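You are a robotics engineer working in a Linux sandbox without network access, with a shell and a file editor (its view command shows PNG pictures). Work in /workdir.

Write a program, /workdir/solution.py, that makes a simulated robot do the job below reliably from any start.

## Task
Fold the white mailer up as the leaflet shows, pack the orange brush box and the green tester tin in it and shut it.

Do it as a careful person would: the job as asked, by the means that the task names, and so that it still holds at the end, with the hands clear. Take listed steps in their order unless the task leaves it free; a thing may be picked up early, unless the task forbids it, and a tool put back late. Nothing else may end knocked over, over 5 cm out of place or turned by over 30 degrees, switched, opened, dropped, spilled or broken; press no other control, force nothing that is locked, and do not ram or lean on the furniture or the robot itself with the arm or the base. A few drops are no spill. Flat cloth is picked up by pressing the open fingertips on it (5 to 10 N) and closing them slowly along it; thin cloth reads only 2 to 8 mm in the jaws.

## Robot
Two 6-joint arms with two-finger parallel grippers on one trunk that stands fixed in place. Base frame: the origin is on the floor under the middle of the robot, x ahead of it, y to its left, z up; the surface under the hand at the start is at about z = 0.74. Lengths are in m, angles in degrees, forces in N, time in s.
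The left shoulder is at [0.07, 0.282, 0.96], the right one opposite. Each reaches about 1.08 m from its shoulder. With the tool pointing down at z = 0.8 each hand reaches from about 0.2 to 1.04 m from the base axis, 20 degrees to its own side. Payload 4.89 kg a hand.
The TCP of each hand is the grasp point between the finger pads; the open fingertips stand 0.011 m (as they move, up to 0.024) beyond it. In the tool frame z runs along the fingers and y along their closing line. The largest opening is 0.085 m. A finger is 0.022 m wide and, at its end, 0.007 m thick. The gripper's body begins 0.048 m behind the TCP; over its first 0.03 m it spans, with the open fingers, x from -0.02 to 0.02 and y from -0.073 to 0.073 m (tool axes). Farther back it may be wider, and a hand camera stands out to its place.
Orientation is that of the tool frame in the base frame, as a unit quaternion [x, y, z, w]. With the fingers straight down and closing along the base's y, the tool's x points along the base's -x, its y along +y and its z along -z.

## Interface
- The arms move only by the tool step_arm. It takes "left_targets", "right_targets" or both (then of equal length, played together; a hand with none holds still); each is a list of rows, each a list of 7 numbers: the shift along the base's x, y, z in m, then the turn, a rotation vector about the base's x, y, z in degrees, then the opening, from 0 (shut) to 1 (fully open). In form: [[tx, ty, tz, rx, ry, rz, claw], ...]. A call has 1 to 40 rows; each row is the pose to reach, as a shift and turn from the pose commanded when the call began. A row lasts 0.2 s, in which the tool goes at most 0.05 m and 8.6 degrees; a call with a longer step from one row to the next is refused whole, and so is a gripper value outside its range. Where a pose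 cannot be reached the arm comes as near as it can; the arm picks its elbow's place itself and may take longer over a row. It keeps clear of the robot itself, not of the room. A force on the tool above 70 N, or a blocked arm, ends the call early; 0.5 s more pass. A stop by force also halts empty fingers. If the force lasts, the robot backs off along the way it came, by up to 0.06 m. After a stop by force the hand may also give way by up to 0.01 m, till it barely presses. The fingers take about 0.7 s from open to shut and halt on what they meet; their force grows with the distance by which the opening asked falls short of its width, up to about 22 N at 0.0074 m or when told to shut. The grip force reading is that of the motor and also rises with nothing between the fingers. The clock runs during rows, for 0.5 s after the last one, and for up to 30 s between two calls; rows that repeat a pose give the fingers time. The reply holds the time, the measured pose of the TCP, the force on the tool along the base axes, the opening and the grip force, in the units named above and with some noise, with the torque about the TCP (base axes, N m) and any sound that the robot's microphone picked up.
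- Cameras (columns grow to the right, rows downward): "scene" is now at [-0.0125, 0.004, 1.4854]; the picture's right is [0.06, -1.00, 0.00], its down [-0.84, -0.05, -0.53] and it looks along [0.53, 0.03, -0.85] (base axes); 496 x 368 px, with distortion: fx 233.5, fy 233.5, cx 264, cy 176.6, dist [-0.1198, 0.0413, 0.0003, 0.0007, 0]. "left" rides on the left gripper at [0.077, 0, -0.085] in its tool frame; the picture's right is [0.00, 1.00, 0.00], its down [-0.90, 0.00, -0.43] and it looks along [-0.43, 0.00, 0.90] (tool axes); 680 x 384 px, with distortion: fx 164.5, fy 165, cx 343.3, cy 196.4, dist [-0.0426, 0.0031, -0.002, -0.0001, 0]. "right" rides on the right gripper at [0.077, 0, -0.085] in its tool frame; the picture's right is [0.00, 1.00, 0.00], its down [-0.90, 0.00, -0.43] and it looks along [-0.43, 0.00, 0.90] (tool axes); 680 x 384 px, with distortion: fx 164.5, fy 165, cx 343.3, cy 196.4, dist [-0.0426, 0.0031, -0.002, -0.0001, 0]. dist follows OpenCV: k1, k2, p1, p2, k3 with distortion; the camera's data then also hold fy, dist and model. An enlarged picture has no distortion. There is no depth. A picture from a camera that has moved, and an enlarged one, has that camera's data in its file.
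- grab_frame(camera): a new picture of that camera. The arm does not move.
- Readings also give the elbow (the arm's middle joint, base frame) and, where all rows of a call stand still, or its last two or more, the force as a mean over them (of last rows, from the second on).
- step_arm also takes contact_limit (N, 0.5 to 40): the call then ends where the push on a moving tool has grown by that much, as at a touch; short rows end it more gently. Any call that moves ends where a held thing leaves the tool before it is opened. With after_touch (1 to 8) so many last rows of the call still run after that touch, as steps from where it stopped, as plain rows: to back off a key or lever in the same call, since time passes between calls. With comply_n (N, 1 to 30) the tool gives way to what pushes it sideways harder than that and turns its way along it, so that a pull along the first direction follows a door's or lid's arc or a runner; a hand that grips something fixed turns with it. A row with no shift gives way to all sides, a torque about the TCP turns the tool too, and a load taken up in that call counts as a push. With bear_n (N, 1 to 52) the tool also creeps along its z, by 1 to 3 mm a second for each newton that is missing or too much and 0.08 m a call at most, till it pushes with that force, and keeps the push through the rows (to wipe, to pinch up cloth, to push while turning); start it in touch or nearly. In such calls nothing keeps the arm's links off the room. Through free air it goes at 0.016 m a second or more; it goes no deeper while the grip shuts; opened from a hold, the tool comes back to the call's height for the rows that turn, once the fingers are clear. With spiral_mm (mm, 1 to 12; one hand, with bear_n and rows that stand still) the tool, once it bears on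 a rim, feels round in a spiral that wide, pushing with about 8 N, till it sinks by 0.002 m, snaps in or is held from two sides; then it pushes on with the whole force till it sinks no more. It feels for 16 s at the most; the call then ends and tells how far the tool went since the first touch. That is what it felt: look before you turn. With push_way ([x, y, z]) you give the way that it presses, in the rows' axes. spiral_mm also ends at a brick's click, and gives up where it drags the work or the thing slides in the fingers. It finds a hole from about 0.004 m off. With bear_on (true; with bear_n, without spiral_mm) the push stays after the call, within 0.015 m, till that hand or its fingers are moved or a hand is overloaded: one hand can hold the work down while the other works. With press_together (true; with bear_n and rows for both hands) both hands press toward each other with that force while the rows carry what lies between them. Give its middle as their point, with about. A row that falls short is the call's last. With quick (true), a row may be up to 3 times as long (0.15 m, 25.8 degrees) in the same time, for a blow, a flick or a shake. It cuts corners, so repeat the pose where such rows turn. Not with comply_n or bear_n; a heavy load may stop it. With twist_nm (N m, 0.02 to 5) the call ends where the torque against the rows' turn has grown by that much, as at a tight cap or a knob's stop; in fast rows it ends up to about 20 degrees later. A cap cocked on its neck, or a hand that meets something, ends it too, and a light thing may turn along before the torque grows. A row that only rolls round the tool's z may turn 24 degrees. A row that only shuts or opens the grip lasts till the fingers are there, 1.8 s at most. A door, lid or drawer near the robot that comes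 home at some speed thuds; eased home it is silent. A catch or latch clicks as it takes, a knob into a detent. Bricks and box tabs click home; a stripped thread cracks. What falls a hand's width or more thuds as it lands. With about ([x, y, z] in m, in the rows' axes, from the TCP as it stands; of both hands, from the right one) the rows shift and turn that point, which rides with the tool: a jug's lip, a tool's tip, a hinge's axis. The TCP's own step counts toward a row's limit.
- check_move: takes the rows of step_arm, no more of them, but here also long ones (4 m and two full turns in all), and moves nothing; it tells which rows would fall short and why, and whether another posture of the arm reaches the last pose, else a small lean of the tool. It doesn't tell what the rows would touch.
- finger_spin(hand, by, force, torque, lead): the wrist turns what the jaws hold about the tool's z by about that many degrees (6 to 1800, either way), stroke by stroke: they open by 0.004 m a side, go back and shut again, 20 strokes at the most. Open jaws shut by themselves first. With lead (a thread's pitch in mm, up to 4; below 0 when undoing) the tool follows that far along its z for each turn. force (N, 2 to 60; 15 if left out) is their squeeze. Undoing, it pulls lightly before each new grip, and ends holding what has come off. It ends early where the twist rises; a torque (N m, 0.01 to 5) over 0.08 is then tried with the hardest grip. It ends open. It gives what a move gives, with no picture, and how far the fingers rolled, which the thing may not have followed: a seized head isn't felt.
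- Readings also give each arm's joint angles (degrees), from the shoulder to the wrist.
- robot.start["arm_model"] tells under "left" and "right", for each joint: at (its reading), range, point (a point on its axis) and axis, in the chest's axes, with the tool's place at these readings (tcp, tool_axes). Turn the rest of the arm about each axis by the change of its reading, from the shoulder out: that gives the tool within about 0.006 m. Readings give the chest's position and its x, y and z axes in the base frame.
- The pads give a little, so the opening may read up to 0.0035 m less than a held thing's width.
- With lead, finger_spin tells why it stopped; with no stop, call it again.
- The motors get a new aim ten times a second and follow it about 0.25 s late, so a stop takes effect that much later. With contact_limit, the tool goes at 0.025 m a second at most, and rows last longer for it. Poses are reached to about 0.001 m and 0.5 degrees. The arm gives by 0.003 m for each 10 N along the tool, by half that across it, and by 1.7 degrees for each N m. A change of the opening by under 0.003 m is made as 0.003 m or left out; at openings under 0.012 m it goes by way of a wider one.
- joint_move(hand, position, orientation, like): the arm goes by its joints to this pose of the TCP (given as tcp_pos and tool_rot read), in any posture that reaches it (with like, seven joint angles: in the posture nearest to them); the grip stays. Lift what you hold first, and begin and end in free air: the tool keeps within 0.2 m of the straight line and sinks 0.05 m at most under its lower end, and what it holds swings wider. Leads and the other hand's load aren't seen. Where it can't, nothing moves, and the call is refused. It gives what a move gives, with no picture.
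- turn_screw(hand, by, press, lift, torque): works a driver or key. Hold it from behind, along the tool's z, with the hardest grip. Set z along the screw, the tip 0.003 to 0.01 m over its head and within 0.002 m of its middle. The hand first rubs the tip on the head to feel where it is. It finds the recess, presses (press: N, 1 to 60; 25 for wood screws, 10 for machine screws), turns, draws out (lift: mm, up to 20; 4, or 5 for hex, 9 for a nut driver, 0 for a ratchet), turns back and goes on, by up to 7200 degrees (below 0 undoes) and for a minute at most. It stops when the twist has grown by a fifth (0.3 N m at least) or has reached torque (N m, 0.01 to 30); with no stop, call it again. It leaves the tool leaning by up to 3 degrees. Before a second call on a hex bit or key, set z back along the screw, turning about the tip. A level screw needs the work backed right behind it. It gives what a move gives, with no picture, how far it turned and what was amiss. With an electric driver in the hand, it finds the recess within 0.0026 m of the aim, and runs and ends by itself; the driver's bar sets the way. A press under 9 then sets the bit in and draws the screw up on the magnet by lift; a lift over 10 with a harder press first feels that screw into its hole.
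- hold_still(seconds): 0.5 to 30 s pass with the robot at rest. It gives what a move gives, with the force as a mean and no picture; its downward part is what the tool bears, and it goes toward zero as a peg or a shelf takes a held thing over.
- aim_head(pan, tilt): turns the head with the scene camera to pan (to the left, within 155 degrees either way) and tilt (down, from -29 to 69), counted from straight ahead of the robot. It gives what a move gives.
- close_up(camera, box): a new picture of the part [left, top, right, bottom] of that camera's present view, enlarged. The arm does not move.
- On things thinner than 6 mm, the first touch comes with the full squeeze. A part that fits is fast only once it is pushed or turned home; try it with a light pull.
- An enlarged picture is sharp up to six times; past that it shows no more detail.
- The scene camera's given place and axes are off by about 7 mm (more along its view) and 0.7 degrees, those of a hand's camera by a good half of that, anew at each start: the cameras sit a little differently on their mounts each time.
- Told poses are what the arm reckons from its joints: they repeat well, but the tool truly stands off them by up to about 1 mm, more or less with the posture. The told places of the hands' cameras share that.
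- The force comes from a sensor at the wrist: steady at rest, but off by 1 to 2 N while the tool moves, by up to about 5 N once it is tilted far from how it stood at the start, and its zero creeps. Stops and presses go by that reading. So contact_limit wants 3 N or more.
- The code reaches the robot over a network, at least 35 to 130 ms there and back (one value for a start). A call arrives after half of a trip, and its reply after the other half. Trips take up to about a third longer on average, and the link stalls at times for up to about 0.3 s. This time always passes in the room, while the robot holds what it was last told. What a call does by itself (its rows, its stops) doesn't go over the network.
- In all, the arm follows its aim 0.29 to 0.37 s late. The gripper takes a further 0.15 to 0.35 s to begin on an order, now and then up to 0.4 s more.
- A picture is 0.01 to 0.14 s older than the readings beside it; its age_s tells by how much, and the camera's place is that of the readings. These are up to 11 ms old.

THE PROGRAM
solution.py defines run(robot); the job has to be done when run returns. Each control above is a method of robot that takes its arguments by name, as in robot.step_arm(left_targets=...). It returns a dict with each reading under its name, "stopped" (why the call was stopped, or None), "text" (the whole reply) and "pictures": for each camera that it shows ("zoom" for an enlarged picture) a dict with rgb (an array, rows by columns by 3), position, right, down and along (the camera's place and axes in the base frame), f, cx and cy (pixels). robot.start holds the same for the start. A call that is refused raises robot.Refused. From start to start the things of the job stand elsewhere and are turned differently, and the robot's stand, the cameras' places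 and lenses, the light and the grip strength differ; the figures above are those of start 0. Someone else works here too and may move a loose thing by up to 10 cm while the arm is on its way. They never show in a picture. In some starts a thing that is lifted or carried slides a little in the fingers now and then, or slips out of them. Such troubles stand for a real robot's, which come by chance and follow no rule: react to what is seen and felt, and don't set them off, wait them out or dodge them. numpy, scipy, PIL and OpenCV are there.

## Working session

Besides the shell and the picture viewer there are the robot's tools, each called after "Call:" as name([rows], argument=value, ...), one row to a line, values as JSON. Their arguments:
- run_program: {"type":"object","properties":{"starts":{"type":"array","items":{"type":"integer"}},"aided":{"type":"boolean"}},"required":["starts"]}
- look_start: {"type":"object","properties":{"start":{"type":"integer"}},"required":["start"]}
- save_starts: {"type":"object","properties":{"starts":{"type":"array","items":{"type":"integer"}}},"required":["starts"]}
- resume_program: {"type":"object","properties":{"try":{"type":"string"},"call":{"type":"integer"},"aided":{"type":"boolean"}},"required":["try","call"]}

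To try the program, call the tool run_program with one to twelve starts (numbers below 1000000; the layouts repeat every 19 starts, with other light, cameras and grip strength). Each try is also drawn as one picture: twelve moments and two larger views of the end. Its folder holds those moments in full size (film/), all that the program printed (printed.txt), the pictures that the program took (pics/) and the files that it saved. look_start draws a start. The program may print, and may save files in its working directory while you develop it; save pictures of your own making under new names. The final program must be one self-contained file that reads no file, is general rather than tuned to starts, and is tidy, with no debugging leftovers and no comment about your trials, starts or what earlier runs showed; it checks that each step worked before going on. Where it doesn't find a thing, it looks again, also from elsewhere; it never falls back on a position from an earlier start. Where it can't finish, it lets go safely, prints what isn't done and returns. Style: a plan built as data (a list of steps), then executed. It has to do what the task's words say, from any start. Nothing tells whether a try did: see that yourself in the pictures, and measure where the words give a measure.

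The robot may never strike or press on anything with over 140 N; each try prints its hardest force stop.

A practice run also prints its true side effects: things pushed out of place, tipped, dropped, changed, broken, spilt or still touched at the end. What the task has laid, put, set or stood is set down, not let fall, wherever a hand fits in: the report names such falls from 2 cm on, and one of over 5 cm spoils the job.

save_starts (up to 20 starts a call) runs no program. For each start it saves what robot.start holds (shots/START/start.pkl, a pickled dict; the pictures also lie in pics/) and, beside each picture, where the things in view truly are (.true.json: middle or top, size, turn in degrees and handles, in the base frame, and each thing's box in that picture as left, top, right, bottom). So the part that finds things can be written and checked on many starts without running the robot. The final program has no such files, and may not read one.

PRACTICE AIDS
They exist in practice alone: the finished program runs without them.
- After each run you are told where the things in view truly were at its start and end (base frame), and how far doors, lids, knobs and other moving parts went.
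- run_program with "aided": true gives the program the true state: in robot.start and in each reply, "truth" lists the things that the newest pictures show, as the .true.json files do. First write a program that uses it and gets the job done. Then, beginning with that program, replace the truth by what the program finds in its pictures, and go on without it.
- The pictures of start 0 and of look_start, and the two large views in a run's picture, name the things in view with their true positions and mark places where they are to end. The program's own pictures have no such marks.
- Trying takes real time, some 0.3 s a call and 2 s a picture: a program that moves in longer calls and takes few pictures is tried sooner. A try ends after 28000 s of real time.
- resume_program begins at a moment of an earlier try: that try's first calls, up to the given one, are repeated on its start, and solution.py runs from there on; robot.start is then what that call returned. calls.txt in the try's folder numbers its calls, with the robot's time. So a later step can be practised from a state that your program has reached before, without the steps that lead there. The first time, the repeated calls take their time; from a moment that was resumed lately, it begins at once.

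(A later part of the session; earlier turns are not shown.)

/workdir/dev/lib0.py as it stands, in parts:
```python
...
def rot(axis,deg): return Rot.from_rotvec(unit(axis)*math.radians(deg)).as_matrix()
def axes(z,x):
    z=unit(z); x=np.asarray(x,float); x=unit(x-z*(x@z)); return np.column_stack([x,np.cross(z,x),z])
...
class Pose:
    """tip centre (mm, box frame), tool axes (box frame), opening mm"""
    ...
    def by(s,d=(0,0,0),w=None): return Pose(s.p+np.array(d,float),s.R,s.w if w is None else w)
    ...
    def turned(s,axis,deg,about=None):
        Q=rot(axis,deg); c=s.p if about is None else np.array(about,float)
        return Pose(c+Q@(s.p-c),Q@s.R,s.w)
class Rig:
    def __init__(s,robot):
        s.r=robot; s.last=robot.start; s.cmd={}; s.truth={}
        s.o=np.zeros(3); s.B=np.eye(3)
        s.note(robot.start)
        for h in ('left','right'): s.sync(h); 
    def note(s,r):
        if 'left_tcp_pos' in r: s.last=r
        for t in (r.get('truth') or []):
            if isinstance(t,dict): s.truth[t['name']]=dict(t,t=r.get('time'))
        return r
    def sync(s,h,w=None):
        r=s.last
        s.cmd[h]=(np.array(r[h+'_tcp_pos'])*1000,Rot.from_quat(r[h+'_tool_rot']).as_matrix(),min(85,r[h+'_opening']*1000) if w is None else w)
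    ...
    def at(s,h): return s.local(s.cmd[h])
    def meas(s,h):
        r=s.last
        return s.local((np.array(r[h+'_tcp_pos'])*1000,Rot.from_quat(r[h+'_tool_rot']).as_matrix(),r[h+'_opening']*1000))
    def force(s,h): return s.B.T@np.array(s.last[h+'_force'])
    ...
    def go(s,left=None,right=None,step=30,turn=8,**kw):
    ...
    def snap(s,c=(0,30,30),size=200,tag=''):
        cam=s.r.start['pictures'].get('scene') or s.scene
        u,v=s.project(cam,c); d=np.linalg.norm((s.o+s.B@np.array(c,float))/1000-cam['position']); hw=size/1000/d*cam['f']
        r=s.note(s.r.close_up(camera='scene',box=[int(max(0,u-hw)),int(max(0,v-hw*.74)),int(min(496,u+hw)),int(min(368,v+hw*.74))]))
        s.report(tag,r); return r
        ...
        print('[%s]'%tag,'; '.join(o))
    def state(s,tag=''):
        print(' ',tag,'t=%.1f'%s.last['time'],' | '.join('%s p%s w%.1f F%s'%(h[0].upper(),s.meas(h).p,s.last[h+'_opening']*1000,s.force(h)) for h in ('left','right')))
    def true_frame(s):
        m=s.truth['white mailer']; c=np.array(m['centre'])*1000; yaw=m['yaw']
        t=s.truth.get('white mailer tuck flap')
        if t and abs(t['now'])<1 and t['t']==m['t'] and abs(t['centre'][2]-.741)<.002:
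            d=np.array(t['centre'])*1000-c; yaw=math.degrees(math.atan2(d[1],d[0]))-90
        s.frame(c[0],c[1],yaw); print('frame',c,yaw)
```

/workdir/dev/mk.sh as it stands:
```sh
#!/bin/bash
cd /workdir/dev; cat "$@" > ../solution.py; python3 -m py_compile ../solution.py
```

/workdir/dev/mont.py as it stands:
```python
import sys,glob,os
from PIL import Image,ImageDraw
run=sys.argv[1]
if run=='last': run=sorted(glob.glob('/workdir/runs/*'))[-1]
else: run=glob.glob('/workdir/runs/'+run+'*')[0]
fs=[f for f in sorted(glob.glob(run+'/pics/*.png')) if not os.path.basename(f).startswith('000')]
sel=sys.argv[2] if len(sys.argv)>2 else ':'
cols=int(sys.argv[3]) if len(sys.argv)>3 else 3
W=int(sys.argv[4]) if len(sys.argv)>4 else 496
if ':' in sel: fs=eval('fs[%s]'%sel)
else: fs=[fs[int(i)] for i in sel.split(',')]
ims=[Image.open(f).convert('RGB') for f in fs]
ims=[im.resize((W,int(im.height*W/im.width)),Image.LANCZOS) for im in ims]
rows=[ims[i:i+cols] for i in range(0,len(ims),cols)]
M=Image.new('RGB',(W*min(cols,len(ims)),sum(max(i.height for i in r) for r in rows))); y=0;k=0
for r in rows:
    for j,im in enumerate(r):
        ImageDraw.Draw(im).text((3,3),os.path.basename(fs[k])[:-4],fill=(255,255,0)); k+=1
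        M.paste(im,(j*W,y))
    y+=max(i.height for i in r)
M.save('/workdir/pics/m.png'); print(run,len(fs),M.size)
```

Call:
run_program(starts=[1], aided=true)

```text
start 1: the program ran to its end; ended at 56 s after 43 calls; force stops 0; side effects: mailer is still touched; picture: runs/007_start1/film.png
truly, at the start (base frame, m): white mailer middle [0.422, 0.033, 0.741], turned -86.0 degrees; orange brush box middle [0.543, -0.263, 0.748], turned -52.0 degrees; white mailer inside top [0.426, 0.033, 0.742], turned -86.0 degrees; green tester tin middle [0.65, 0.277, 0.748], turned -140.0 degrees; grey outer cup middle [0.575, -0.385, 0.772], turned -90.0 degrees; mailer leaflet middle [0.825, -0.032, 0.873], turned -102.0 degrees; light switch rocker middle [0.986, 0.5, 1.193], turned to 7.0 degrees (shut -7.0, open 7.0); white cup liner middle [0.485, -0.38, 0.769], turned -90.0 degrees; white mailer right lid wing middle [0.59, -0.054, 0.741], turned to 0.0 degrees (shut 90.0, open 0.0); black cup collar middle [0.625, -0.48, 0.748], turned 90.0 degrees; white mailer right back ear middle [0.508, -0.069, 0.741], turned to 0.0 degrees (shut 90.0, open 0.0); white mailer right inner wall middle [0.433, -0.138, 0.741], turned to 0.0 degrees (shut 90.0, open 0.0); white mailer right wall top middle [0.431, -0.109, 0.741], turned to 0.0 degrees (shut 90.0, open 0.0); white mailer tuck flap middle [0.658, 0.048, 0.741], turned to -0.0 degrees (shut 90.0, open 0.0); spray gun leaflet middle [0.794, -0.59, 0.873], turned -90.0 degrees; white mailer right outer wall middle [0.429, -0.08, 0.741], turned to -0.0 degrees (shut 90.0, open 0.0)
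truly, at the end (base frame, m): white mailer middle [0.423, 0.033, 0.741], turned -86.0 degrees; orange brush box middle [0.543, -0.263, 0.748], turned -52.0 degrees; white mailer inside top [0.427, 0.033, 0.742], turned -86.0 degrees; green tester tin middle [0.65, 0.277, 0.748], turned -140.0 degrees; white mailer left outer wall middle [0.415, 0.145, 0.741], turned to 0.0 degrees (shut 90.0, open 0.0); white mailer back wall middle [0.503, 0.038, 0.741], turned to 0.0 degrees (shut 90.0, open 0.0); white mailer front wall middle [0.343, 0.028, 0.741], turned to 0.0 degrees (shut 90.0, open 0.0); white mailer left wall top middle [0.414, 0.175, 0.741], turned to -0.0 degrees (shut 90.0, open 0.0); white mailer left back ear middle [0.495, 0.144, 0.741], turned to 0.0 degrees (shut 90.0, open 0.0); white mailer left front ear middle [0.337, 0.134, 0.741], turned to 0.0 degrees (shut 90.0, open 0.0); white mailer right front ear middle [0.351, -0.079, 0.741], turned to 0.0 degrees (shut 90.0, open 0.0); white mailer left inner wall middle [0.412, 0.204, 0.741], turned to -0.0 degrees (shut 90.0, open 0.0); white mailer right outer wall middle [0.43, -0.08, 0.741], turned to 0.0 degrees (shut 90.0, open 0.0); white mailer lid middle [0.582, 0.043, 0.741], turned to -0.0 degrees (shut 90.0, open 0.0); white mailer right back ear middle [0.508, -0.069, 0.741], turned to -0.0 degrees (shut 90.0, open 0.0); white mailer left lid wing middle [0.578, 0.14, 0.741], turned to 0.0 degrees (shut 90.0, open 0.0)
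truly, parts that move: light switch rocker turns from -7 (shut) to 7 (open) degrees: 7 at the start, 7 to 7 on the way, 7 at the end; white mailer right lid wing turns from 90 (shut) to 0 (open) degrees: 0 at the start, 0 to 0 on the way, 0 at the end; white mailer right back ear turns from 90 (shut) to 0 (open) degrees: 0 at the start, 0 to 0 on the way, -0 at the end; white mailer right inner wall turns from 90 (shut) to 0 (open) degrees: 0 at the start, 0 to 0 on the way, -0 at the end; white mailer right wall top turns from 90 (shut) to 0 (open) degrees: 0 at the start, 0 to 0 on the way, -0 at the end; white mailer tuck flap turns from 90 (shut) to 0 (open) degrees: -0 at the start, -0 to -0 on the way, -0 at the end; white mailer right outer wall turns from 90 (shut) to 0 (open) degrees: -0 at the start, -0 to -0 on the way, 0 at the end; white mailer front wall turns from 90 (shut) to 0 (open) degrees: 0 at the start, 0 to 0 on the way, 0 at the end
frame [422.  33. 741.] -86.3632111188031
  edge t=14.4 L p[-30.4   0.8   6.6] w72.9 F[-3.2 -3.  29.4] | R p[  45.3 -122.9   -0.2] w0.0 F[ 0.2 -0.   0.2]
  pre t=15.4 L p[-30.4   0.9   6.6] w72.9 F[-2.9 -3.2 30.1] | R p[  45.3 -119.5   -0.2] w0.0 F[0.2 0.2 0.1]
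  up20 t=16.8 L p[-30.4   0.9   6.6] w72.9 F[-3.1 -3.1 29.9] | R p[  45.3 -115.7   21.6] w0.0 F[ 0.   0.1 -0.1]
[up] BOX [0. 0. 1.] yaw -86 tilt 0
[released] BOX [0. 0. 1.] yaw -86 tilt 0
  edge t=24.8 L p[-30.4   0.8   6.7] w72.9 F[-3.  -1.  29.3] | R p[  44.9 -122.5   -0.4] w0.0 F[-0.1  0.4 -0.5]
  pre t=25.7 L p[-30.4   0.8   6.7] w72.9 F[-2.1 -1.5 29.5] | R p[  45.1 -118.9   -0.1] w0.0 F[ 0.3  0.5 -0.2]
  up35 t=27.8 L p[-30.4   0.8   6.7] w72.9 F[-3.1 -1.5 29.8] | R p[  45.7 -109.2   33.8] w0.0 F[-0.5 -0.4 -0.8]
[up] BOX [0. 0. 1.] yaw -86 tilt 0
[released] BOX [0. 0. 1.] yaw -86 tilt 0
  edge t=37.9 L p[-30.4   0.8   6.7] w72.9 F[-2.7 -1.6 29.6] | R p[  45.8 -122.6   -0.5] w0.0 F[ 0.1  0.2 -0.5]
  pre t=38.7 L p[-30.4   0.8   6.7] w72.9 F[-2.8 -1.4 30. ] | R p[  45.9 -119.1   -0.2] w0.0 F[ 0.5  0.2 -0.1]
  up50 t=41.4 L p[-30.4   0.8   6.6] w72.9 F[-1.9 -1.6 29.9] | R p[  46.4 -101.    44.5] w0.0 F[-0.4  0.4 -0.2]
[up] BOX [0. 0. 1.] yaw -86 tilt 0
[released] BOX [0.1 1.  1. ] yaw -86 tilt 0
  edge t=49.2 L p[-30.4   0.8   6.6] w72.9 F[-2.4 -1.4 29.5] | R p[  44.8 -124.2   -0.2] w0.0 F[ 0.4  0.6 -0.7]
  pre t=50.1 L p[-30.4   0.8   6.6] w72.9 F[-2.8 -1.5 29.3] | R p[  44.7 -120.7   -0.5] w0.0 F[0.8 0.3 0.1]
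  up70 t=53.6 L p[-30.4   0.8   6.6] w72.9 F[-2.1 -1.7 29.5] | R p[ 44.7 -86.9  53.6] w0.0 F[-0.5  0.1 -0.9]
[up] BOX [0.1 1.  1. ] yaw -86 tilt 0
[released] BOX [0.1 1.  1. ] yaw -86 tilt 0
```

```bash
cd /workdir/dev; cat > e3.py <<'EOF'
def run(robot):
    g=Rig(robot); g.true_frame()
    RL=axes([0.6,0,-1],[-1,0,0])
    D=axes([0,0,-1],[0,-1,0])
    H=Pose([-30,0,6],RL,70)
    U=45
    g.go(left=[g.at('left').by(w=70),H.by([0,0,80]),H.by([0,0,5])],right=[g.at('right').by(w=0),Pose([U,-125,80],D),Pose([U,-125,5],D)])
    g.go(left=H.by([0,0,-8]),step=1,contact_limit=4)
    r=g.go(left=[g.at('left')]*8,bear_n=30,bear_on=True,push_way=[0,0,-1])
    for A,k in ((20,1),(35,0.8),(50,0.6),(70,0.5)):
        g.go(right=[Pose([U,-125,4],D),Pose([U,-123,0],D)])
        g.go(right=Pose([U,-105,0],D),step=1,contact_limit=7); g.state('edge')
        E=g.at('right'); E.p[2]=0
        P=E.by([0,3,0])
        g.go(right=P); g.state('pre')
        c=P.p+[0,11,0]; hinge=np.array([U,E.p[1]+11+53.5,0.8])
        path=[]
        for a in np.arange(5,A+1,5):
            Q=rot([1,0,0],-a); cc=hinge+Q@(c-hinge)
            path.append(P.turned([1,0,0],-a*k,c).by(cc-c))
        g.go(right=path); g.state('up%d'%A)
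        g.snap((0,-50,0),150,'up')
        g.go(right=g.at('right').by([0,-20,20]))
        g.snap((0,-50,0),150,'released')
        g.go(right=Pose([U,-135,60],D))
EOF
./mk.sh lib0.py e3.py
```

```text
(no output)
```

Call:
run_program(starts=[1], aided=true)

```text
start 1: the program ran to its end; ended at 45 s after 35 calls; force stops 0; side effects: mailer is still touched; picture: runs/008_start1/film.png
truly, at the start (base frame, m): white mailer middle [0.422, 0.033, 0.741], turned -86.0 degrees; orange brush box middle [0.543, -0.263, 0.748], turned -52.0 degrees; white mailer inside top [0.426, 0.033, 0.742], turned -86.0 degrees; green tester tin middle [0.65, 0.277, 0.748], turned -140.0 degrees; grey outer cup middle [0.575, -0.385, 0.772], turned -90.0 degrees; mailer leaflet middle [0.825, -0.032, 0.873], turned -102.0 degrees; light switch rocker middle [0.986, 0.5, 1.193], turned to 7.0 degrees (shut -7.0, open 7.0); white cup liner middle [0.485, -0.38, 0.769], turned -90.0 degrees; white mailer right lid wing middle [0.59, -0.054, 0.741], turned to 0.0 degrees (shut 90.0, open 0.0); black cup collar middle [0.625, -0.48, 0.748], turned 90.0 degrees; white mailer right back ear middle [0.508, -0.069, 0.741], turned to 0.0 degrees (shut 90.0, open 0.0); white mailer right inner wall middle [0.433, -0.138, 0.741], turned to 0.0 degrees (shut 90.0, open 0.0); white mailer right wall top middle [0.431, -0.109, 0.741], turned to 0.0 degrees (shut 90.0, open 0.0); white mailer tuck flap middle [0.658, 0.048, 0.741], turned to -0.0 degrees (shut 90.0, open 0.0); spray gun leaflet middle [0.794, -0.59, 0.873], turned -90.0 degrees; white mailer right outer wall middle [0.429, -0.08, 0.741], turned to -0.0 degrees (shut 90.0, open 0.0)
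truly, at the end (base frame, m): white mailer middle [0.423, 0.033, 0.741], turned -86.0 degrees; orange brush box middle [0.543, -0.263, 0.748], turned -52.0 degrees; white mailer inside top [0.427, 0.033, 0.742], turned -86.0 degrees; green tester tin middle [0.65, 0.277, 0.748], turned -140.0 degrees; white mailer left outer wall middle [0.415, 0.146, 0.741], turned to 0.0 degrees (shut 90.0, open 0.0); white mailer front wall middle [0.343, 0.027, 0.741], turned to 0.3 degrees (shut 90.0, open 0.0); white mailer back wall middle [0.504, 0.039, 0.741], turned to 0.0 degrees (shut 90.0, open 0.0); white mailer left wall top middle [0.413, 0.175, 0.741], turned to -0.0 degrees (shut 90.0, open 0.0); white mailer left back ear middle [0.495, 0.145, 0.741], turned to 0.0 degrees (shut 90.0, open 0.0); white mailer left front ear middle [0.337, 0.134, 0.741], turned to 0.0 degrees (shut 90.0, open 0.0); white mailer right front ear middle [0.352, -0.079, 0.741], turned to 0.0 degrees (shut 90.0, open 0.0); white mailer left inner wall middle [0.411, 0.204, 0.741], turned to -0.0 degrees (shut 90.0, open 0.0); white mailer right outer wall middle [0.431, -0.08, 0.741], turned to 0.2 degrees (shut 90.0, open 0.0); white mailer lid middle [0.583, 0.044, 0.741], turned to -0.0 degrees (shut 90.0, open 0.0); white mailer right back ear middle [0.51, -0.068, 0.741], turned to -0.0 degrees (shut 90.0, open 0.0); white mailer left lid wing middle [0.578, 0.142, 0.741], turned to 0.0 degrees (shut 90.0, open 0.0)
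truly, parts that move: light switch rocker turns from -7 (shut) to 7 (open) degrees: 7 at the start, 7 to 7 on the way, 7 at the end; white mailer right lid wing turns from 90 (shut) to 0 (open) degrees: 0 at the start, 0 to 0 on the way, 0 at the end; white mailer right back ear turns from 90 (shut) to 0 (open) degrees: 0 at the start, 0 to 0 on the way, -0 at the end; white mailer right inner wall turns from 90 (shut) to 0 (open) degrees: 0 at the start, 0 to 0 on the way, -0 at the end; white mailer right wall top turns from 90 (shut) to 0 (open) degrees: 0 at the start, 0 to 0 on the way, -0 at the end; white mailer tuck flap turns from 90 (shut) to 0 (open) degrees: -0 at the start, -0 to -0 on the way, -0 at the end; white mailer right outer wall turns from 90 (shut) to 0 (open) degrees: -0 at the start, -0 to 0.2 on the way, 0.2 at the end; white mailer front wall turns from 90 (shut) to 0 (open) degrees: 0 at the start, 0 to 0.4 on the way, 0.3 at the end
frame [422.  33. 741.] -86.3632111188031
  edge t=12.7 L p[-30.3   0.7   6.7] w72.5 F[-2.2 -0.9 29.3] | R p[  45.6 -118.1    0.5] w0.0 F[0.3 0.5 0.1]
  pre t=13.5 L p[-30.3   0.8   6.7] w72.5 F[-2.1 -0.6 28.7] | R p[  45.1 -118.    -0.4] w0.0 F[-0.5 -7.1  1.5]
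  up20 t=15.0 L p[-30.5   1.1   6.7] w72.9 F[-1.7 -1.  29.5] | R p[  45.5 -111.3   21. ] w0.0 F[ 0.2  0.5 -0.5]
[up] BOX [0.1 1.  1. ] yaw -86 tilt 0
[released] BOX [0.1 1.  1. ] yaw -86 tilt 0
  edge t=21.0 L p[-30.2   1.2   6.9] w72.5 F[-2.2 -0.1 28.7] | R p[  44.8 -120.3   -0.4] w0.0 F[0.  0.1 0. ]
  pre t=21.9 L p[-30.2   1.2   6.9] w72.5 F[-2.4 -0.5 29.6] | R p[  43.9 -117.5   -0.6] w0.0 F[0.1 0.5 0. ]
  up35 t=24.0 L p[-30.2   1.2   6.9] w72.9 F[-1.8 -0.9 29.4] | R p[  44.1 -107.4   33.7] w0.0 F[ 0.1  0.3 -0.2]
[up] BOX [0.1 1.  1. ] yaw -86 tilt 0
[released] BOX [0.1 1.  1. ] yaw -86 tilt 0
  edge t=28.9 L p[-30.3   1.2   6.9] w72.9 F[-2.4 -0.3 28.4] | R p[  44.2 -122.6   -0.2] w0.0 F[ 0.3  0.3 -0.2]
  pre t=29.7 L p[-30.3   1.2   6.9] w72.9 F[-2.1 -0.6 29.5] | R p[  44.3 -120.    -0.3] w0.0 F[0.4 0.1 0. ]
  up50 t=32.4 L p[-30.3   1.2   6.9] w72.9 F[-1.7 -1.1 29.6] | R p[  44.  -100.6   43.8] w0.0 F[-0.3  0.2 -1. ]
[up] BOX [0.1 1.  1. ] yaw -86 tilt 0
[released] BOX [0.1 1.  1. ] yaw -86 tilt 0
  edge t=37.9 L p[-30.3   1.1   6.9] w72.9 F[-2.1 -0.3 28.8] | R p[  45.5 -120.4   -0.5] w0.0 F[ 0.3  0.1 -0.5]
  pre t=38.7 L p[-30.3   1.1   6.9] w72.9 F[-1.9 -0.3 29.3] | R p[  44.3 -117.6   -0.1] w0.0 F[0.5 0.2 0. ]
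  up70 t=42.2 L p[-30.3   1.1   6.9] w72.9 F[-1.6 -0.8 29.5] | R p[ 44.8 -82.6  54.9] w0.0 F[-0.8  0.6 -0.8]
[up] BOX [0.1 1.  1. ] yaw -86 tilt 0
[released] BOX [0.1 1.  1. ] yaw -86 tilt 0
```

```bash
cd /workdir/dev; cat > e4.py <<'EOF'
def run(robot):
    g=Rig(robot); g.true_frame()
    RL=axes([0.6,0,-1],[-1,0,0])
    D=axes([0,0,-1],[0,-1,0])
    H=Pose([-30,0,6],RL,70)
    U=45
    g.go(left=[g.at('left').by(w=70),H.by([0,0,80]),H.by([0,0,5])],right=[g.at('right').by(w=0),Pose([U,-125,80],D),Pose([U,-125,5],D)])
    g.go(left=H.by([0,0,-8]),step=1,contact_limit=4)
    r=g.go(left=[g.at('left')]*8,bear_n=30,bear_on=True,push_way=[0,0,-1])
    V=g.B@[0,1,0]
    g.go(right=[Pose([U,-125,4],D),Pose([U,-121,0.5],D)],step=2); g.state('pre')
    g.go(right=[g.at('right')]*8,bear_n=7,push_way=list(V)); g.state('edge')
    P=g.at('right')
    for a in (5,15,25,35,45):
        t=math.radians(a); Q=g.at('right')
        T=P.by([0,53*(1-math.cos(t)),53*math.sin(t)])
        g.go(right=T,step=1,bear_n=7,push_way=list(V)); g.state('a%d'%a)
        g.snap((0,-50,0),150,'up')
        if g.truth['white mailer front wall']['now']<a-5: break
    g.go(right=Pose([U,-150,60],D))
    g.snap((0,-50,0),150,'released')
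    # drag
    L=g.at('left')
    g.go(left=[L.by([0,0,5])]); g.go(left=L.by([0,0,-3]),step=1,contact_limit=3)
    g.go(left=[g.at('left')]*4,bear_n=6,push_way=[0,0,-1])
    g.go(left=g.at('left').by([0,-55,0]),step=5,bear_n=6,push_way=[0,0,-1]); g.state('dragged')
    g.go(left=[g.at('left')]*4,bear_n=15,bear_on=True,push_way=[0,0,-1])
    g.snap((0,-50,0),150,'dragged')
EOF
./mk.sh lib0.py e4.py
```

```text
(no output)
```

Call:
run_program(starts=[1], aided=true)

```text
start 1: the program ran to its end; ended at 27 s after 17 calls; force stops 0; side effects: mailer is still touched; mailer front is still touched; picture: runs/009_start1/film.png
truly, at the start (base frame, m): white mailer middle [0.422, 0.033, 0.741], turned -86.0 degrees; orange brush box middle [0.543, -0.263, 0.748], turned -52.0 degrees; white mailer inside top [0.426, 0.033, 0.742], turned -86.0 degrees; green tester tin middle [0.65, 0.277, 0.748], turned -140.0 degrees; grey outer cup middle [0.575, -0.385, 0.772], turned -90.0 degrees; mailer leaflet middle [0.825, -0.032, 0.873], turned -102.0 degrees; light switch rocker middle [0.986, 0.5, 1.193], turned to 7.0 degrees (shut -7.0, open 7.0); white cup liner middle [0.485, -0.38, 0.769], turned -90.0 degrees; white mailer right lid wing middle [0.59, -0.054, 0.741], turned to 0.0 degrees (shut 90.0, open 0.0); black cup collar middle [0.625, -0.48, 0.748], turned 90.0 degrees; white mailer right back ear middle [0.508, -0.069, 0.741], turned to 0.0 degrees (shut 90.0, open 0.0); white mailer right inner wall middle [0.433, -0.138, 0.741], turned to 0.0 degrees (shut 90.0, open 0.0); white mailer right wall top middle [0.431, -0.109, 0.741], turned to 0.0 degrees (shut 90.0, open 0.0); white mailer tuck flap middle [0.658, 0.048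, 0.741], turned to -0.0 degrees (shut 90.0, open 0.0); spray gun leaflet middle [0.794, -0.59, 0.873], turned -90.0 degrees; white mailer right outer wall middle [0.429, -0.08, 0.741], turned to -0.0 degrees (shut 90.0, open 0.0)
truly, at the end (base frame, m): white mailer middle [0.397, 0.031, 0.741], turned -85.0 degrees; orange brush box middle [0.543, -0.263, 0.748], turned -52.0 degrees; white mailer inside top [0.401, 0.031, 0.742], turned -85.0 degrees; green tester tin middle [0.65, 0.277, 0.748], turned -140.0 degrees; white mailer front wall middle [0.317, 0.023, 0.741], turned to 0.0 degrees (shut 90.0, open 0.0); white mailer left outer wall middle [0.386, 0.143, 0.741], turned to 0.0 degrees (shut 90.0, open 0.0); white mailer left front ear middle [0.308, 0.129, 0.741], turned to 0.0 degrees (shut 90.0, open 0.0); white mailer left wall top middle [0.383, 0.172, 0.741], turned to 0.0 degrees (shut 90.0, open 0.0); white mailer right front ear middle [0.328, -0.083, 0.741], turned to 0.0 degrees (shut 90.0, open 0.0); white mailer back wall middle [0.477, 0.038, 0.741], turned to -0.0 degrees (shut 90.0, open 0.0); white mailer left back ear middle [0.465, 0.144, 0.741], turned to 0.0 degrees (shut 90.0, open 0.0); white mailer left inner wall middle [0.38, 0.201, 0.741], turned to -0.0 degrees (shut 90.0, open 0.0); white mailer right outer wall middle [0.407, -0.082, 0.741], turned to 0.0 degrees (shut 90.0, open 0.0); white mailer right wall top middle [0.41, -0.111, 0.741], turned to -0.0 degrees (shut 90.0, open 0.0); white mailer right back ear middle [0.485, -0.068, 0.741], turned to 0.0 degrees (shut 90.0, open 0.0); white mailer lid middle [0.556, 0.046, 0.741], turned to -0.0 degrees (shut 90.0, open 0.0)
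truly, parts that move: light switch rocker turns from -7 (shut) to 7 (open) degrees: 7 at the start, 7 to 7 on the way, 7 at the end; white mailer right lid wing turns from 90 (shut) to 0 (open) degrees: 0 at the start, 0 to 0 on the way, 0 at the end; white mailer right back ear turns from 90 (shut) to 0 (open) degrees: 0 at the start, 0 to 0 on the way, 0 at the end; white mailer right inner wall turns from 90 (shut) to 0 (open) degrees: 0 at the start, 0 to 0 on the way, 0 at the end; white mailer right wall top turns from 90 (shut) to 0 (open) degrees: 0 at the start, 0 to 0 on the way, -0 at the end; white mailer tuck flap turns from 90 (shut) to 0 (open) degrees: -0 at the start, -0 to -0 on the way, -0 at the end; white mailer right outer wall turns from 90 (shut) to 0 (open) degrees: -0 at the start, -0 to 0.2 on the way, 0 at the end; white mailer front wall turns from 90 (shut) to 0 (open) degrees: 0 at the start, 0 to 4.4 on the way, 0 at the end
frame [422.  33. 741.] -86.3632111188031
  pre t=10.5 L p[-30.2   0.7   6.7] w72.5 F[ 0.  -1.3 29.7] | R p[  45.6 -121.5    1.2] w0.0 F[ 0.   0.2 -0.2]
  edge t=12.8 L p[-30.4   0.9   6.7] w72.5 F[-2.4 -0.4 28.7] | R p[  45.3 -117.5    0.4] w0.0 F[ 0.  -6.1  1.1]
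  a5 t=14.5 L p[-30.4   1.1   6.7] w72.5 F[-2.2 -0.5 28.8] | R p[  45.6 -116.8    4.5] w0.0 F[-0.2 -4.9 -0.8]
[up] BOX [0.1 1.  1. ] yaw -86 tilt 0; front wall 4
  a15 t=17.3 L p[-30.4   1.2   6.7] w72.5 F[-1.9 -0.2 28.9] | R p[  45.  -112.5   14.9] w0.0 F[ 0.3 -0.  -0.1]
[up] BOX [0.1 1.  1. ] yaw -86 tilt 0
[released] BOX [0.1 1.  1. ] yaw -86 tilt 0
  dragged t=25.0 L p[-30.4 -54.5   7.1] w70.6 F[-2.5  2.2  5.3] | R p[  44.6 -149.6   59.5] w0.0 F[ 0.1  0.5 -0.5]
[dragged] BOX [  0.4 -25.1   1. ] yaw -85 tilt 0
```

```bash
cd /workdir/dev; python3 - <<'EOF'
s=open('lib0.py').read()
s=s.replace("""        for h in ('left','right'): s.sync(h); 
""","""        for h in ('left','right'): s.sync(h); 
        s.scene=(robot.start.get('pictures') or {}).get('scene')
        if s.scene is None or 'white mailer' not in s.truth: s.scene=s.note(robot.grab_frame(camera='scene'))['pictures']['scene']
""").replace("cam=s.r.start['pictures'].get('scene') or s.scene","cam=s.scene")
s=s.replace("""    def state(s,tag=''):
        print(' ',tag,'t=%.1f'%s.last['time'],' | '.join('%s p%s w%.1f F%s'%(h[0].upper(),s.meas(h).p,s.last[h+'_opening']*1000,s.force(h)) for h in ('left','right')))""",
"""    def state(s,tag='',hands='lr'):
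        f=lambda v:','.join('%.1f'%x for x in v)
        print(' ',tag,' | '.join('%s %s w%.0f F%s'%(h[0].upper(),f(s.meas(h).p),s.last[h+'_opening']*1000,f(s.force(h))) for h in ('left','right') if h[0] in hands))""")
open('lib0.py','w').write(s)
EOF
cat > e5.py <<'EOF'
def run(robot):
    g=Rig(robot); g.true_frame()
    RL=axes([0.6,0,-1],[-1,0,0])
    D=axes([0,0,-1],[0,-1,0])
    for F in (3,20):
        H=Pose([-30,15,6],RL,50)
        g.go(left=[g.at('left').by([0,0,10]),H.by([0,0,10]),H.by([0,0,3])])
        g.go(left=[g.at('left')]*8,bear_n=F,push_way=[0,0,-1])
        g.go(left=g.at('left').by([0,-25,0]),step=3,bear_n=F,push_way=[0,0,-1]); g.state('dragged','l')
        g.snap((0,-50,0),150,'dragged'); g.true_frame()
    H=Pose([-30,0,6],RL,70)
    g.go(left=[g.at('left').by([0,0,10]),H.by([0,0,10]),H.by([0,0,3])])
    g.go(left=[g.at('left')]*8,bear_n=20,bear_on=True,push_way=[0,0,-1])
    T=axes([0,0.35,-1],[0,-1,0]); T=rot([0,1,0],25)@T
    U=50
    g.go(right=[Pose([U,-140,30],T),Pose([U,-130,-35],T)]); g.state('below','r')
    g.snap((0,-50,0),150,'below')
EOF
./mk.sh lib0.py e5.py; tail -3 ../runs/009_start1/calls.txt
```

```text
15 25.0 s step_arm
16 26.4 s step_arm
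17 26.5 s close_up
```

Call:
resume_program(try="009_start1", call=17, aided=true)

```text
start 1: the program ran to its end; ended at 46 s after 13 calls; force stops 0; side effects: mailer is still touched; picture: runs/010_start1/film.png
truly, at the start (base frame, m): white mailer middle [0.422, 0.033, 0.741], turned -86.0 degrees; orange brush box middle [0.543, -0.263, 0.748], turned -52.0 degrees; white mailer inside top [0.426, 0.033, 0.742], turned -86.0 degrees; green tester tin middle [0.65, 0.277, 0.748], turned -140.0 degrees; grey outer cup middle [0.575, -0.385, 0.772], turned -90.0 degrees; mailer leaflet middle [0.825, -0.032, 0.873], turned -102.0 degrees; light switch rocker middle [0.986, 0.5, 1.193], turned to 7.0 degrees (shut -7.0, open 7.0); white cup liner middle [0.485, -0.38, 0.769], turned -90.0 degrees; white mailer right lid wing middle [0.59, -0.054, 0.741], turned to 0.0 degrees (shut 90.0, open 0.0); black cup collar middle [0.625, -0.48, 0.748], turned 90.0 degrees; white mailer right back ear middle [0.508, -0.069, 0.741], turned to 0.0 degrees (shut 90.0, open 0.0); white mailer right inner wall middle [0.433, -0.138, 0.741], turned to 0.0 degrees (shut 90.0, open 0.0); white mailer right wall top middle [0.431, -0.109, 0.741], turned to 0.0 degrees (shut 90.0, open 0.0); white mailer tuck flap middle [0.658, 0.048, 0.741], turned to -0.0 degrees (shut 90.0, open 0.0); spray gun leaflet middle [0.794, -0.59, 0.873], turned -90.0 degrees; white mailer right outer wall middle [0.429, -0.08, 0.741], turned to -0.0 degrees (shut 90.0, open 0.0)
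truly, at the end (base frame, m): white mailer middle [0.381, 0.028, 0.741], turned -84.0 degrees; orange brush box middle [0.543, -0.263, 0.748], turned -52.0 degrees; white mailer inside top [0.385, 0.028, 0.742], turned -84.0 degrees; green tester tin middle [0.65, 0.277, 0.748], turned -140.0 degrees; white mailer left outer wall middle [0.37, 0.14, 0.741], turned to 0.3 degrees (shut 90.0, open 0.0); white mailer right front ear middle [0.313, -0.086, 0.741], turned to 0.0 degrees (shut 90.0, open 0.0); white mailer front wall middle [0.301, 0.02, 0.741], turned to 0.2 degrees (shut 90.0, open 0.0); white mailer back wall middle [0.461, 0.036, 0.741], turned to 0.0 degrees (shut 90.0, open 0.0); white mailer left front ear middle [0.292, 0.126, 0.741], turned to 0.0 degrees (shut 90.0, open 0.0); white mailer left wall top middle [0.367, 0.17, 0.741], turned to -0.0 degrees (shut 90.0, open 0.0); white mailer left back ear middle [0.449, 0.142, 0.741], turned to 0.1 degrees (shut 90.0, open 0.0); white mailer left inner wall middle [0.364, 0.198, 0.741], turned to -0.0 degrees (shut 90.0, open 0.0); white mailer right outer wall middle [0.392, -0.084, 0.741], turned to 0.1 degrees (shut 90.0, open 0.0); white mailer right wall top middle [0.395, -0.114, 0.741], turned to -0.1 degrees (shut 90.0, open 0.0); white mailer right back ear middle [0.47, -0.07, 0.741], turned to 0.0 degrees (shut 90.0, open 0.0); white mailer lid middle [0.54, 0.044, 0.741], turned to -0.0 degrees (shut 90.0, open 0.0)
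truly, parts that move: light switch rocker turns from -7 (shut) to 7 (open) degrees: 7 at the start, 7 to 7 on the way, 7 at the end; white mailer right lid wing turns from 90 (shut) to 0 (open) degrees: 0 at the start, 0 to 0 on the way, 0 at the end; white mailer right back ear turns from 90 (shut) to 0 (open) degrees: 0 at the start, 0 to 0 on the way, 0 at the end; white mailer right inner wall turns from 90 (shut) to 0 (open) degrees: 0 at the start, 0 to 0 on the way, 0 at the end; white mailer right wall top turns from 90 (shut) to 0 (open) degrees: 0 at the start, -0.1 to 0 on the way, -0.1 at the end; white mailer tuck flap turns from 90 (shut) to 0 (open) degrees: -0 at the start, -0 to -0 on the way, -0 at the end; white mailer right outer wall turns from 90 (shut) to 0 (open) degrees: -0 at the start, -0 to 0.2 on the way, 0.1 at the end; white mailer front wall turns from 90 (shut) to 0 (open) degrees: 0 at the start, 0 to 4.4 on the way, 0.2 at the end
frame [397.  31. 741.] -85.0
  dragged L -29.5,-10.5,7.5 w50 F-2.1,0.9,1.3
[dragged] BOX [ 0.6 -4.1  1. ] yaw -84 tilt 0
frame [393.  30. 741.] -84.0
  dragged L -32.0,-6.8,6.5 w52 F-5.1,6.7,20.2
[dragged] BOX [ -0.3 -12.    1. ] yaw -84 tilt 0
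frame [381.  29. 741.] -84.0
  OFF right 35.6 ["right hand out of reach, approached as far as the arm can: row 6 (row 6: the arm would meet the robot's body; short by 0.014 m and 0.0 degrees)", "right joints allow a turn about the tool's z of: [130.0, 0.0]"]
  below R 50.5,-135.1,0.2 w0 F1.0,-0.7,-1.5
[below] BOX [ 1.  -0.1  1. ] yaw -84 tilt 0
```

```bash
cd /workdir; python3 dev/mont.py last -3: 3 496
```

```text
/workdir/runs/010_start1 3 (1488, 369)
```

View /workdir/pics/m.png

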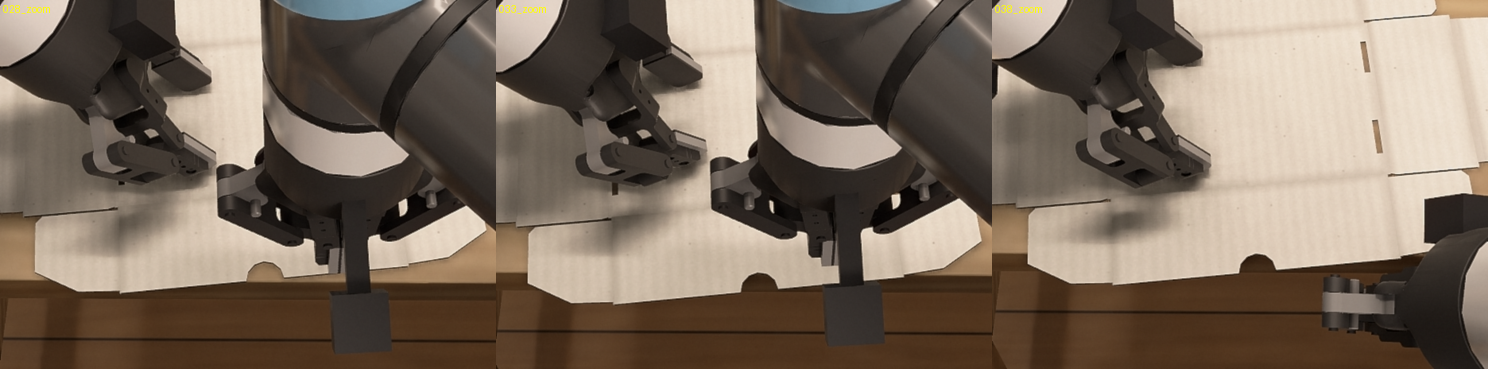

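```bash
cd /workdir/dev; cat > e6.py <<'EOF'
def run(robot):
    g=Rig(robot); g.true_frame()
    D=axes([0,0.12,-1],[0,-1,0])
    V=list(g.B@[0,1,0])
    U=30
    g.go(right=[Pose([U,-135,30],D),Pose([U,-125,-12],D)]); g.state('below')
    g.go(right=[g.at('right')]*6,bear_n=5,push_way=V); g.state('edge','r')
    P=g.at('right')
    def ang(tag):
        r=g.note(robot.hold_still(seconds=0.6)); g.state(tag,'r'); g.snap((0,-50,0),150,tag)
    for a in (5,15,30,45):
        t=math.radians(a)
        T=P.by([0,53*(1-math.cos(t)),53*math.sin(t)])
        g.go(right=T,step=2,bear_n=4,push_way=V); ang('a%d'%a)
    for v in (-85,-75,-66,-75,-85,-100,-125):
        g.go(right=Pose([U,v,25],D),step=3); ang('v%d'%v)
EOF
./mk.sh lib0.py e6.py; tail -5 ../runs/010_start1/calls.txt
```

```text
26 39.1 s close_up
27 41.2 s step_arm
28 43.5 s step_arm
29 45.4 s step_arm
30 45.5 s close_up
```

Call:
resume_program(try="010_start1", call=28, aided=true)

```text
start 1: the program ran to its end; ended at 80 s after 36 calls; force stops 0; side effects: mailer is still touched; picture: runs/011_start1/film.png
truly, at the start (base frame, m): white mailer middle [0.422, 0.033, 0.741], turned -86.0 degrees; orange brush box middle [0.543, -0.263, 0.748], turned -52.0 degrees; white mailer inside top [0.426, 0.033, 0.742], turned -86.0 degrees; green tester tin middle [0.65, 0.277, 0.748], turned -140.0 degrees; grey outer cup middle [0.575, -0.385, 0.772], turned -90.0 degrees; mailer leaflet middle [0.825, -0.032, 0.873], turned -102.0 degrees; light switch rocker middle [0.986, 0.5, 1.193], turned to 7.0 degrees (shut -7.0, open 7.0); white cup liner middle [0.485, -0.38, 0.769], turned -90.0 degrees; white mailer right lid wing middle [0.59, -0.054, 0.741], turned to 0.0 degrees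 (shut 90.0, open 0.0); black cup collar middle [0.625, -0.48, 0.748], turned 90.0 degrees; white mailer right back ear middle [0.508, -0.069, 0.741], turned to 0.0 degrees (shut 90.0, open 0.0); white mailer right inner wall middle [0.433, -0.138, 0.741], turned to 0.0 degrees (shut 90.0, open 0.0); white mailer right wall top middle [0.431, -0.109, 0.741], turned to 0.0 degrees (shut 90.0, open 0.0); white mailer tuck flap middle [0.658, 0.048, 0.741], turned to -0.0 degrees (shut 90.0, open 0.0); spray gun leaflet middle [0.794, -0.59, 0.873], turned -90.0 degrees; white mailer right outer wall middle [0.429, -0.08, 0.741], turned to -0.0 degrees (shut 90.0, open 0.0)
truly, at the end (base frame, m): white mailer middle [0.385, 0.031, 0.741], turned -80.0 degrees; orange brush box middle [0.543, -0.263, 0.748], turned -52.0 degrees; white mailer inside top [0.389, 0.031, 0.742], turned -80.0 degrees; green tester tin middle [0.65, 0.277, 0.748], turned -140.0 degrees; white mailer front wall middle [0.312, 0.018, 0.759], turned to 41.3 degrees (shut 90.0, open 0.0); white mailer left outer wall middle [0.366, 0.142, 0.741], turned to 0.3 degrees (shut 90.0, open 0.0); white mailer back wall middle [0.464, 0.044, 0.741], turned to 0.0 degrees (shut 90.0, open 0.0); white mailer left front ear middle [0.295, 0.124, 0.758], turned to 0.0 degrees (shut 90.0, open 0.0); white mailer right front ear middle [0.331, -0.087, 0.758], turned to 0.0 degrees (shut 90.0, open 0.0); white mailer left wall top middle [0.361, 0.171, 0.741], turned to -0.0 degrees (shut 90.0, open 0.0); white mailer left back ear middle [0.445, 0.149, 0.741], turned to 0.1 degrees (shut 90.0, open 0.0); white mailer left inner wall middle [0.356, 0.199, 0.741], turned to -0.0 degrees (shut 90.0, open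 0.0); white mailer right outer wall middle [0.404, -0.081, 0.741], turned to 0.1 degrees (shut 90.0, open 0.0); white mailer right back ear middle [0.48, -0.061, 0.741], turned to 0.0 degrees (shut 90.0, open 0.0); white mailer lid middle [0.542, 0.058, 0.741], turned to -0.0 degrees (shut 90.0, open 0.0); white mailer left lid wing middle [0.528, 0.154, 0.741], turned to 0.1 degrees (shut 90.0, open 0.0)
truly, parts that move: light switch rocker turns from -7 (shut) to 7 (open) degrees: 7 at the start, 7 to 7 on the way, 7 at the end; white mailer right lid wing turns from 90 (shut) to 0 (open) degrees: 0 at the start, 0 to 0 on the way, 0 at the end; white mailer right back ear turns from 90 (shut) to 0 (open) degrees: 0 at the start, 0 to 0 on the way, 0 at the end; white mailer right inner wall turns from 90 (shut) to 0 (open) degrees: 0 at the start, 0 to 0 on the way, 0 at the end; white mailer right wall top turns from 90 (shut) to 0 (open) degrees: 0 at the start, -0.1 to 0 on the way, -0.1 at the end; white mailer tuck flap turns from 90 (shut) to 0 (open) degrees: -0 at the start, -0 to -0 on the way, -0 at the end; white mailer right outer wall turns from 90 (shut) to 0 (open) degrees: -0 at the start, -0 to 0.2 on the way, 0.1 at the end; white mailer front wall turns from 90 (shut) to 0 (open) degrees: 0 at the start, 0 to 76.4 on the way, 41.3 at the end
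frame [381.  28. 741.] -84.0
  below L -29.6,-1.4,6.7 w72 F-2.2,2.8,21.0 | R 30.5,-125.2,-12.2 w0 F0.2,0.4,-0.3
  edge R 30.4,-116.9,-12.8 w0 F-0.2,-2.6,0.0
  a5 R 30.7,-116.7,-7.9 w0 F0.2,-1.9,-1.1
[a5] BOX [0. 0. 1.] yaw -84 tilt 0; front wall 5
  a15 R 30.2,-115.8,0.7 w0 F-0.2,-2.3,-2.1
[a15] BOX [0. 0. 1.] yaw -84 tilt 0; front wall 14
  a30 R 30.5,-111.5,13.5 w0 F-0.1,-3.2,-1.2
[a30] BOX [0. 0. 1.] yaw -84 tilt 0; front wall 27
  a45 R 30.4,-104.6,25.6 w0 F-0.2,-2.0,-1.4
[a45] BOX [0. 0. 1.] yaw -84 tilt 0; front wall 41
  v-85 R 29.8,-84.6,25.0 w0 F0.5,-1.8,-0.1
[v-85] BOX [0. 0. 1.] yaw -84 tilt 0; front wall 66
  v-75 R 30.3,-76.5,25.9 w0 F0.3,-8.9,2.9
[v-75] BOX [0.1 1.  1. ] yaw -84 tilt 0; front wall 73
  v-66 R 31.5,-68.3,24.8 w0 F2.8,-10.3,-0.4
[v-66] BOX [-2.6  4.3  1. ] yaw -80 tilt 0; front wall 76
  v-75 R 30.1,-74.2,25.1 w0 F0.7,-0.6,-1.0
[v-75] BOX [-2.6  4.3  1. ] yaw -80 tilt 0; front wall 70
  v-85 R 30.5,-84.5,25.0 w0 F0.8,-0.6,-0.1
[v-85] BOX [-2.6  4.3  1. ] yaw -80 tilt 0; front wall 59
  v-100 R 29.6,-99.1,25.3 w0 F0.2,0.5,-0.3
[v-100] BOX [-2.6  4.3  1. ] yaw -80 tilt 0; front wall 41
  v-125 R 30.0,-123.9,25.3 w0 F1.1,0.7,-0.4
[v-125] BOX [-2.6  4.3  1. ] yaw -80 tilt 0; front wall 41
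```

```bash
cd /workdir/dev; cat > e7.py <<'EOF'
def run(robot):
    g=Rig(robot); g.true_frame()
    RL=axes([0.3,0,-1],[-1,0,0])
    H=Pose([-170,0,4],RL,70)
    g.go(left=[g.at('left').by([0,0,10]),g.at('left').by([0,0,70]),H.by([0,0,70]),H.by([0,0,3])])
    g.go(left=[g.at('left')]*8,bear_n=30,bear_on=True,push_way=[0,0,-1])
    D=axes([0,0,-1],[0,-1,0])
    U=-25
    def ang(tag):
        r=g.note(robot.hold_still(seconds=0.6)); g.state(tag,'r'); g.snap((0,-50,0),150,tag)
    def at(a,r=45):
        t=math.radians(a)
        if a<=90: return Pose([U,-53.5-53*math.cos(t)-12,25],D)
        return Pose([U,-53.5-r*math.cos(t)-12,r*math.sin(t)+1],D)
    g.go(right=[at(0)]); ang('free')
    for A in (90,105,120,135,150):
        g.go(right=[at(a) for a in range(60,A+1,15)],step=5); ang('A%d'%A)
        g.go(right=[at(a) for a in range(A,59,-15)]+[at(30)],step=8); g.snap((0,-50,0),150,'rest')
    g.note(robot.hold_still(seconds=20)); g.snap((0,-50,0),150,'rest+20')
EOF
./mk.sh lib0.py e7.py; tail -1 ../runs/011_start1/calls.txt
```

```text
64 80.3 s close_up
```

Call:
resume_program(try="011_start1", call=64, aided=true)

```text
start 1: the program ran to its end; ended at 153 s after 33 calls; force stops 0; side effects: mailer left inner is still touched; picture: runs/012_start1/film.png
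truly, at the start (base frame, m): white mailer middle [0.422, 0.033, 0.741], turned -86.0 degrees; orange brush box middle [0.543, -0.263, 0.748], turned -52.0 degrees; white mailer inside top [0.426, 0.033, 0.742], turned -86.0 degrees; green tester tin middle [0.65, 0.277, 0.748], turned -140.0 degrees; grey outer cup middle [0.575, -0.385, 0.772], turned -90.0 degrees; mailer leaflet middle [0.825, -0.032, 0.873], turned -102.0 degrees; light switch rocker middle [0.986, 0.5, 1.193], turned to 7.0 degrees (shut -7.0, open 7.0); white cup liner middle [0.485, -0.38, 0.769], turned -90.0 degrees; white mailer right lid wing middle [0.59, -0.054, 0.741], turned to 0.0 degrees (shut 90.0, open 0.0); black cup collar middle [0.625, -0.48, 0.748], turned 90.0 degrees; white mailer right back ear middle [0.508, -0.069, 0.741], turned to 0.0 degrees (shut 90.0, open 0.0); white mailer right inner wall middle [0.433, -0.138, 0.741], turned to 0.0 degrees (shut 90.0, open 0.0); white mailer right wall top middle [0.431, -0.109, 0.741], turned to 0.0 degrees (shut 90.0, open 0.0); white mailer tuck flap middle [0.658, 0.048, 0.741], turned to -0.0 degrees (shut 90.0, open 0.0); spray gun leaflet middle [0.794, -0.59, 0.873], turned -90.0 degrees; white mailer right outer wall middle [0.429, -0.08, 0.741], turned to -0.0 degrees (shut 90.0, open 0.0)
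truly, at the end (base frame, m): white mailer middle [0.386, 0.031, 0.741], turned -80.0 degrees; orange brush box middle [0.543, -0.263, 0.748], turned -52.0 degrees; white mailer inside top [0.39, 0.032, 0.742], turned -80.0 degrees; green tester tin middle [0.65, 0.277, 0.748], turned -140.0 degrees; white mailer left inner wall middle [0.356, 0.199, 0.741], turned to 0.7 degrees (shut 90.0, open 0.0); white mailer left wall top middle [0.361, 0.171, 0.741], turned to -0.6 degrees (shut 90.0, open 0.0); white mailer left outer wall middle [0.366, 0.142, 0.741], turned to -0.0 degrees (shut 90.0, open 0.0); white mailer front wall middle [0.329, 0.021, 0.767], turned to 82.4 degrees (shut 90.0, open 0.0); white mailer left front ear middle [0.311, 0.126, 0.766], turned to -1.1 degrees (shut 90.0, open 0.0); white mailer left back ear middle [0.445, 0.15, 0.741], turned to 0.1 degrees (shut 90.0, open 0.0); white mailer right front ear middle [0.348, -0.084, 0.766], turned to -1.1 degrees (shut 90.0, open 0.0); white mailer left lid wing middle [0.528, 0.155, 0.741], turned to 0.5 degrees (shut 90.0, open 0.0); white mailer right outer wall middle [0.405, -0.08, 0.741], turned to -0.0 degrees (shut 90.0, open 0.0); white mailer back wall middle [0.465, 0.045, 0.741], turned to -0.0 degrees (shut 90.0, open 0.0); white mailer right wall top middle [0.41, -0.109, 0.741], turned to 0.1 degrees (shut 90.0, open 0.0); white mailer right inner wall middle [0.415, -0.138, 0.741], turned to -0.1 degrees (shut 90.0, open 0.0)
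truly, parts that move: light switch rocker turns from -7 (shut) to 7 (open) degrees: 7 at the start, 7 to 7 on the way, 7 at the end; white mailer right lid wing turns from 90 (shut) to 0 (open) degrees: 0 at the start, 0 to 0 on the way, 0 at the end; white mailer right back ear turns from 90 (shut) to 0 (open) degrees: 0 at the start, 0 to 0.2 on the way, 0.2 at the end; white mailer right inner wall turns from 90 (shut) to 0 (open) degrees: 0 at the start, -0.1 to 0 on the way, -0.1 at the end; white mailer right wall top turns from 90 (shut) to 0 (open) degrees: 0 at the start, -0.1 to 0.1 on the way, 0.1 at the end; white mailer tuck flap turns from 90 (shut) to 0 (open) degrees: -0 at the start, -0 to -0 on the way, -0 at the end; white mailer right outer wall turns from 90 (shut) to 0 (open) degrees: -0 at the start, -0 to 0.2 on the way, -0 at the end; white mailer left outer wall turns from 90 (shut) to 0 (open) degrees: 0.3 at the start, -1.8 to 0.3 on the way, -0 at the end
frame [385.  31. 741.] -80.0
  free R -24.7,-119.2,25.0 w0 F0.6,0.6,-0.4
[free] BOX [0. 0. 1.] yaw -80 tilt 0; front wall 41
  A90 R -24.5,-66.6,24.8 w0 F0.0,-1.0,-0.1
[A90] BOX [0. 0. 1.] yaw -80 tilt 0; front wall 89
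[rest] BOX [0. 0. 1.] yaw -80 tilt 0; front wall 47
  A105 R -24.8,-54.9,44.4 w0 F0.4,-1.5,-0.6
[A105] BOX [ 0.2  1.  11. ] yaw -80 tilt 4; Linner wall 2; Lwall top 2; front wall 106; Louter wall -1
[rest] BOX [0.2 1.  1. ] yaw -80 tilt 0; front wall 57
  A120 R -24.9,-43.5,40.3 w0 F0.2,-1.0,0.4
[A120] BOX [0.2 1.  1. ] yaw -80 tilt 0; front wall 118
[rest] BOX [0.2 1.  1. ] yaw -80 tilt 0; front wall 65
  A135 R -24.9,-34.6,33.3 w0 F-0.1,-0.5,1.6
[A135] BOX [0.2 1.  1. ] yaw -80 tilt 0; front wall 133
[rest] BOX [0.2 1.  1. ] yaw -80 tilt 0; front wall 74
  A150 R -24.7,-27.5,24.7 w0 F2.1,-3.0,4.9
[A150] BOX [0.2 1.  1. ] yaw -80 tilt 0; front wall 148; Lfront ear -12; Rfront ear -12
[rest] BOX [0.2 1.  1. ] yaw -80 tilt 0; front wall 82; Lfront ear -1; Rfront ear -1
[rest+20] BOX [0.2 1.  1. ] yaw -80 tilt 0; front wall 82; Lfront ear -1; Rfront ear -1
```

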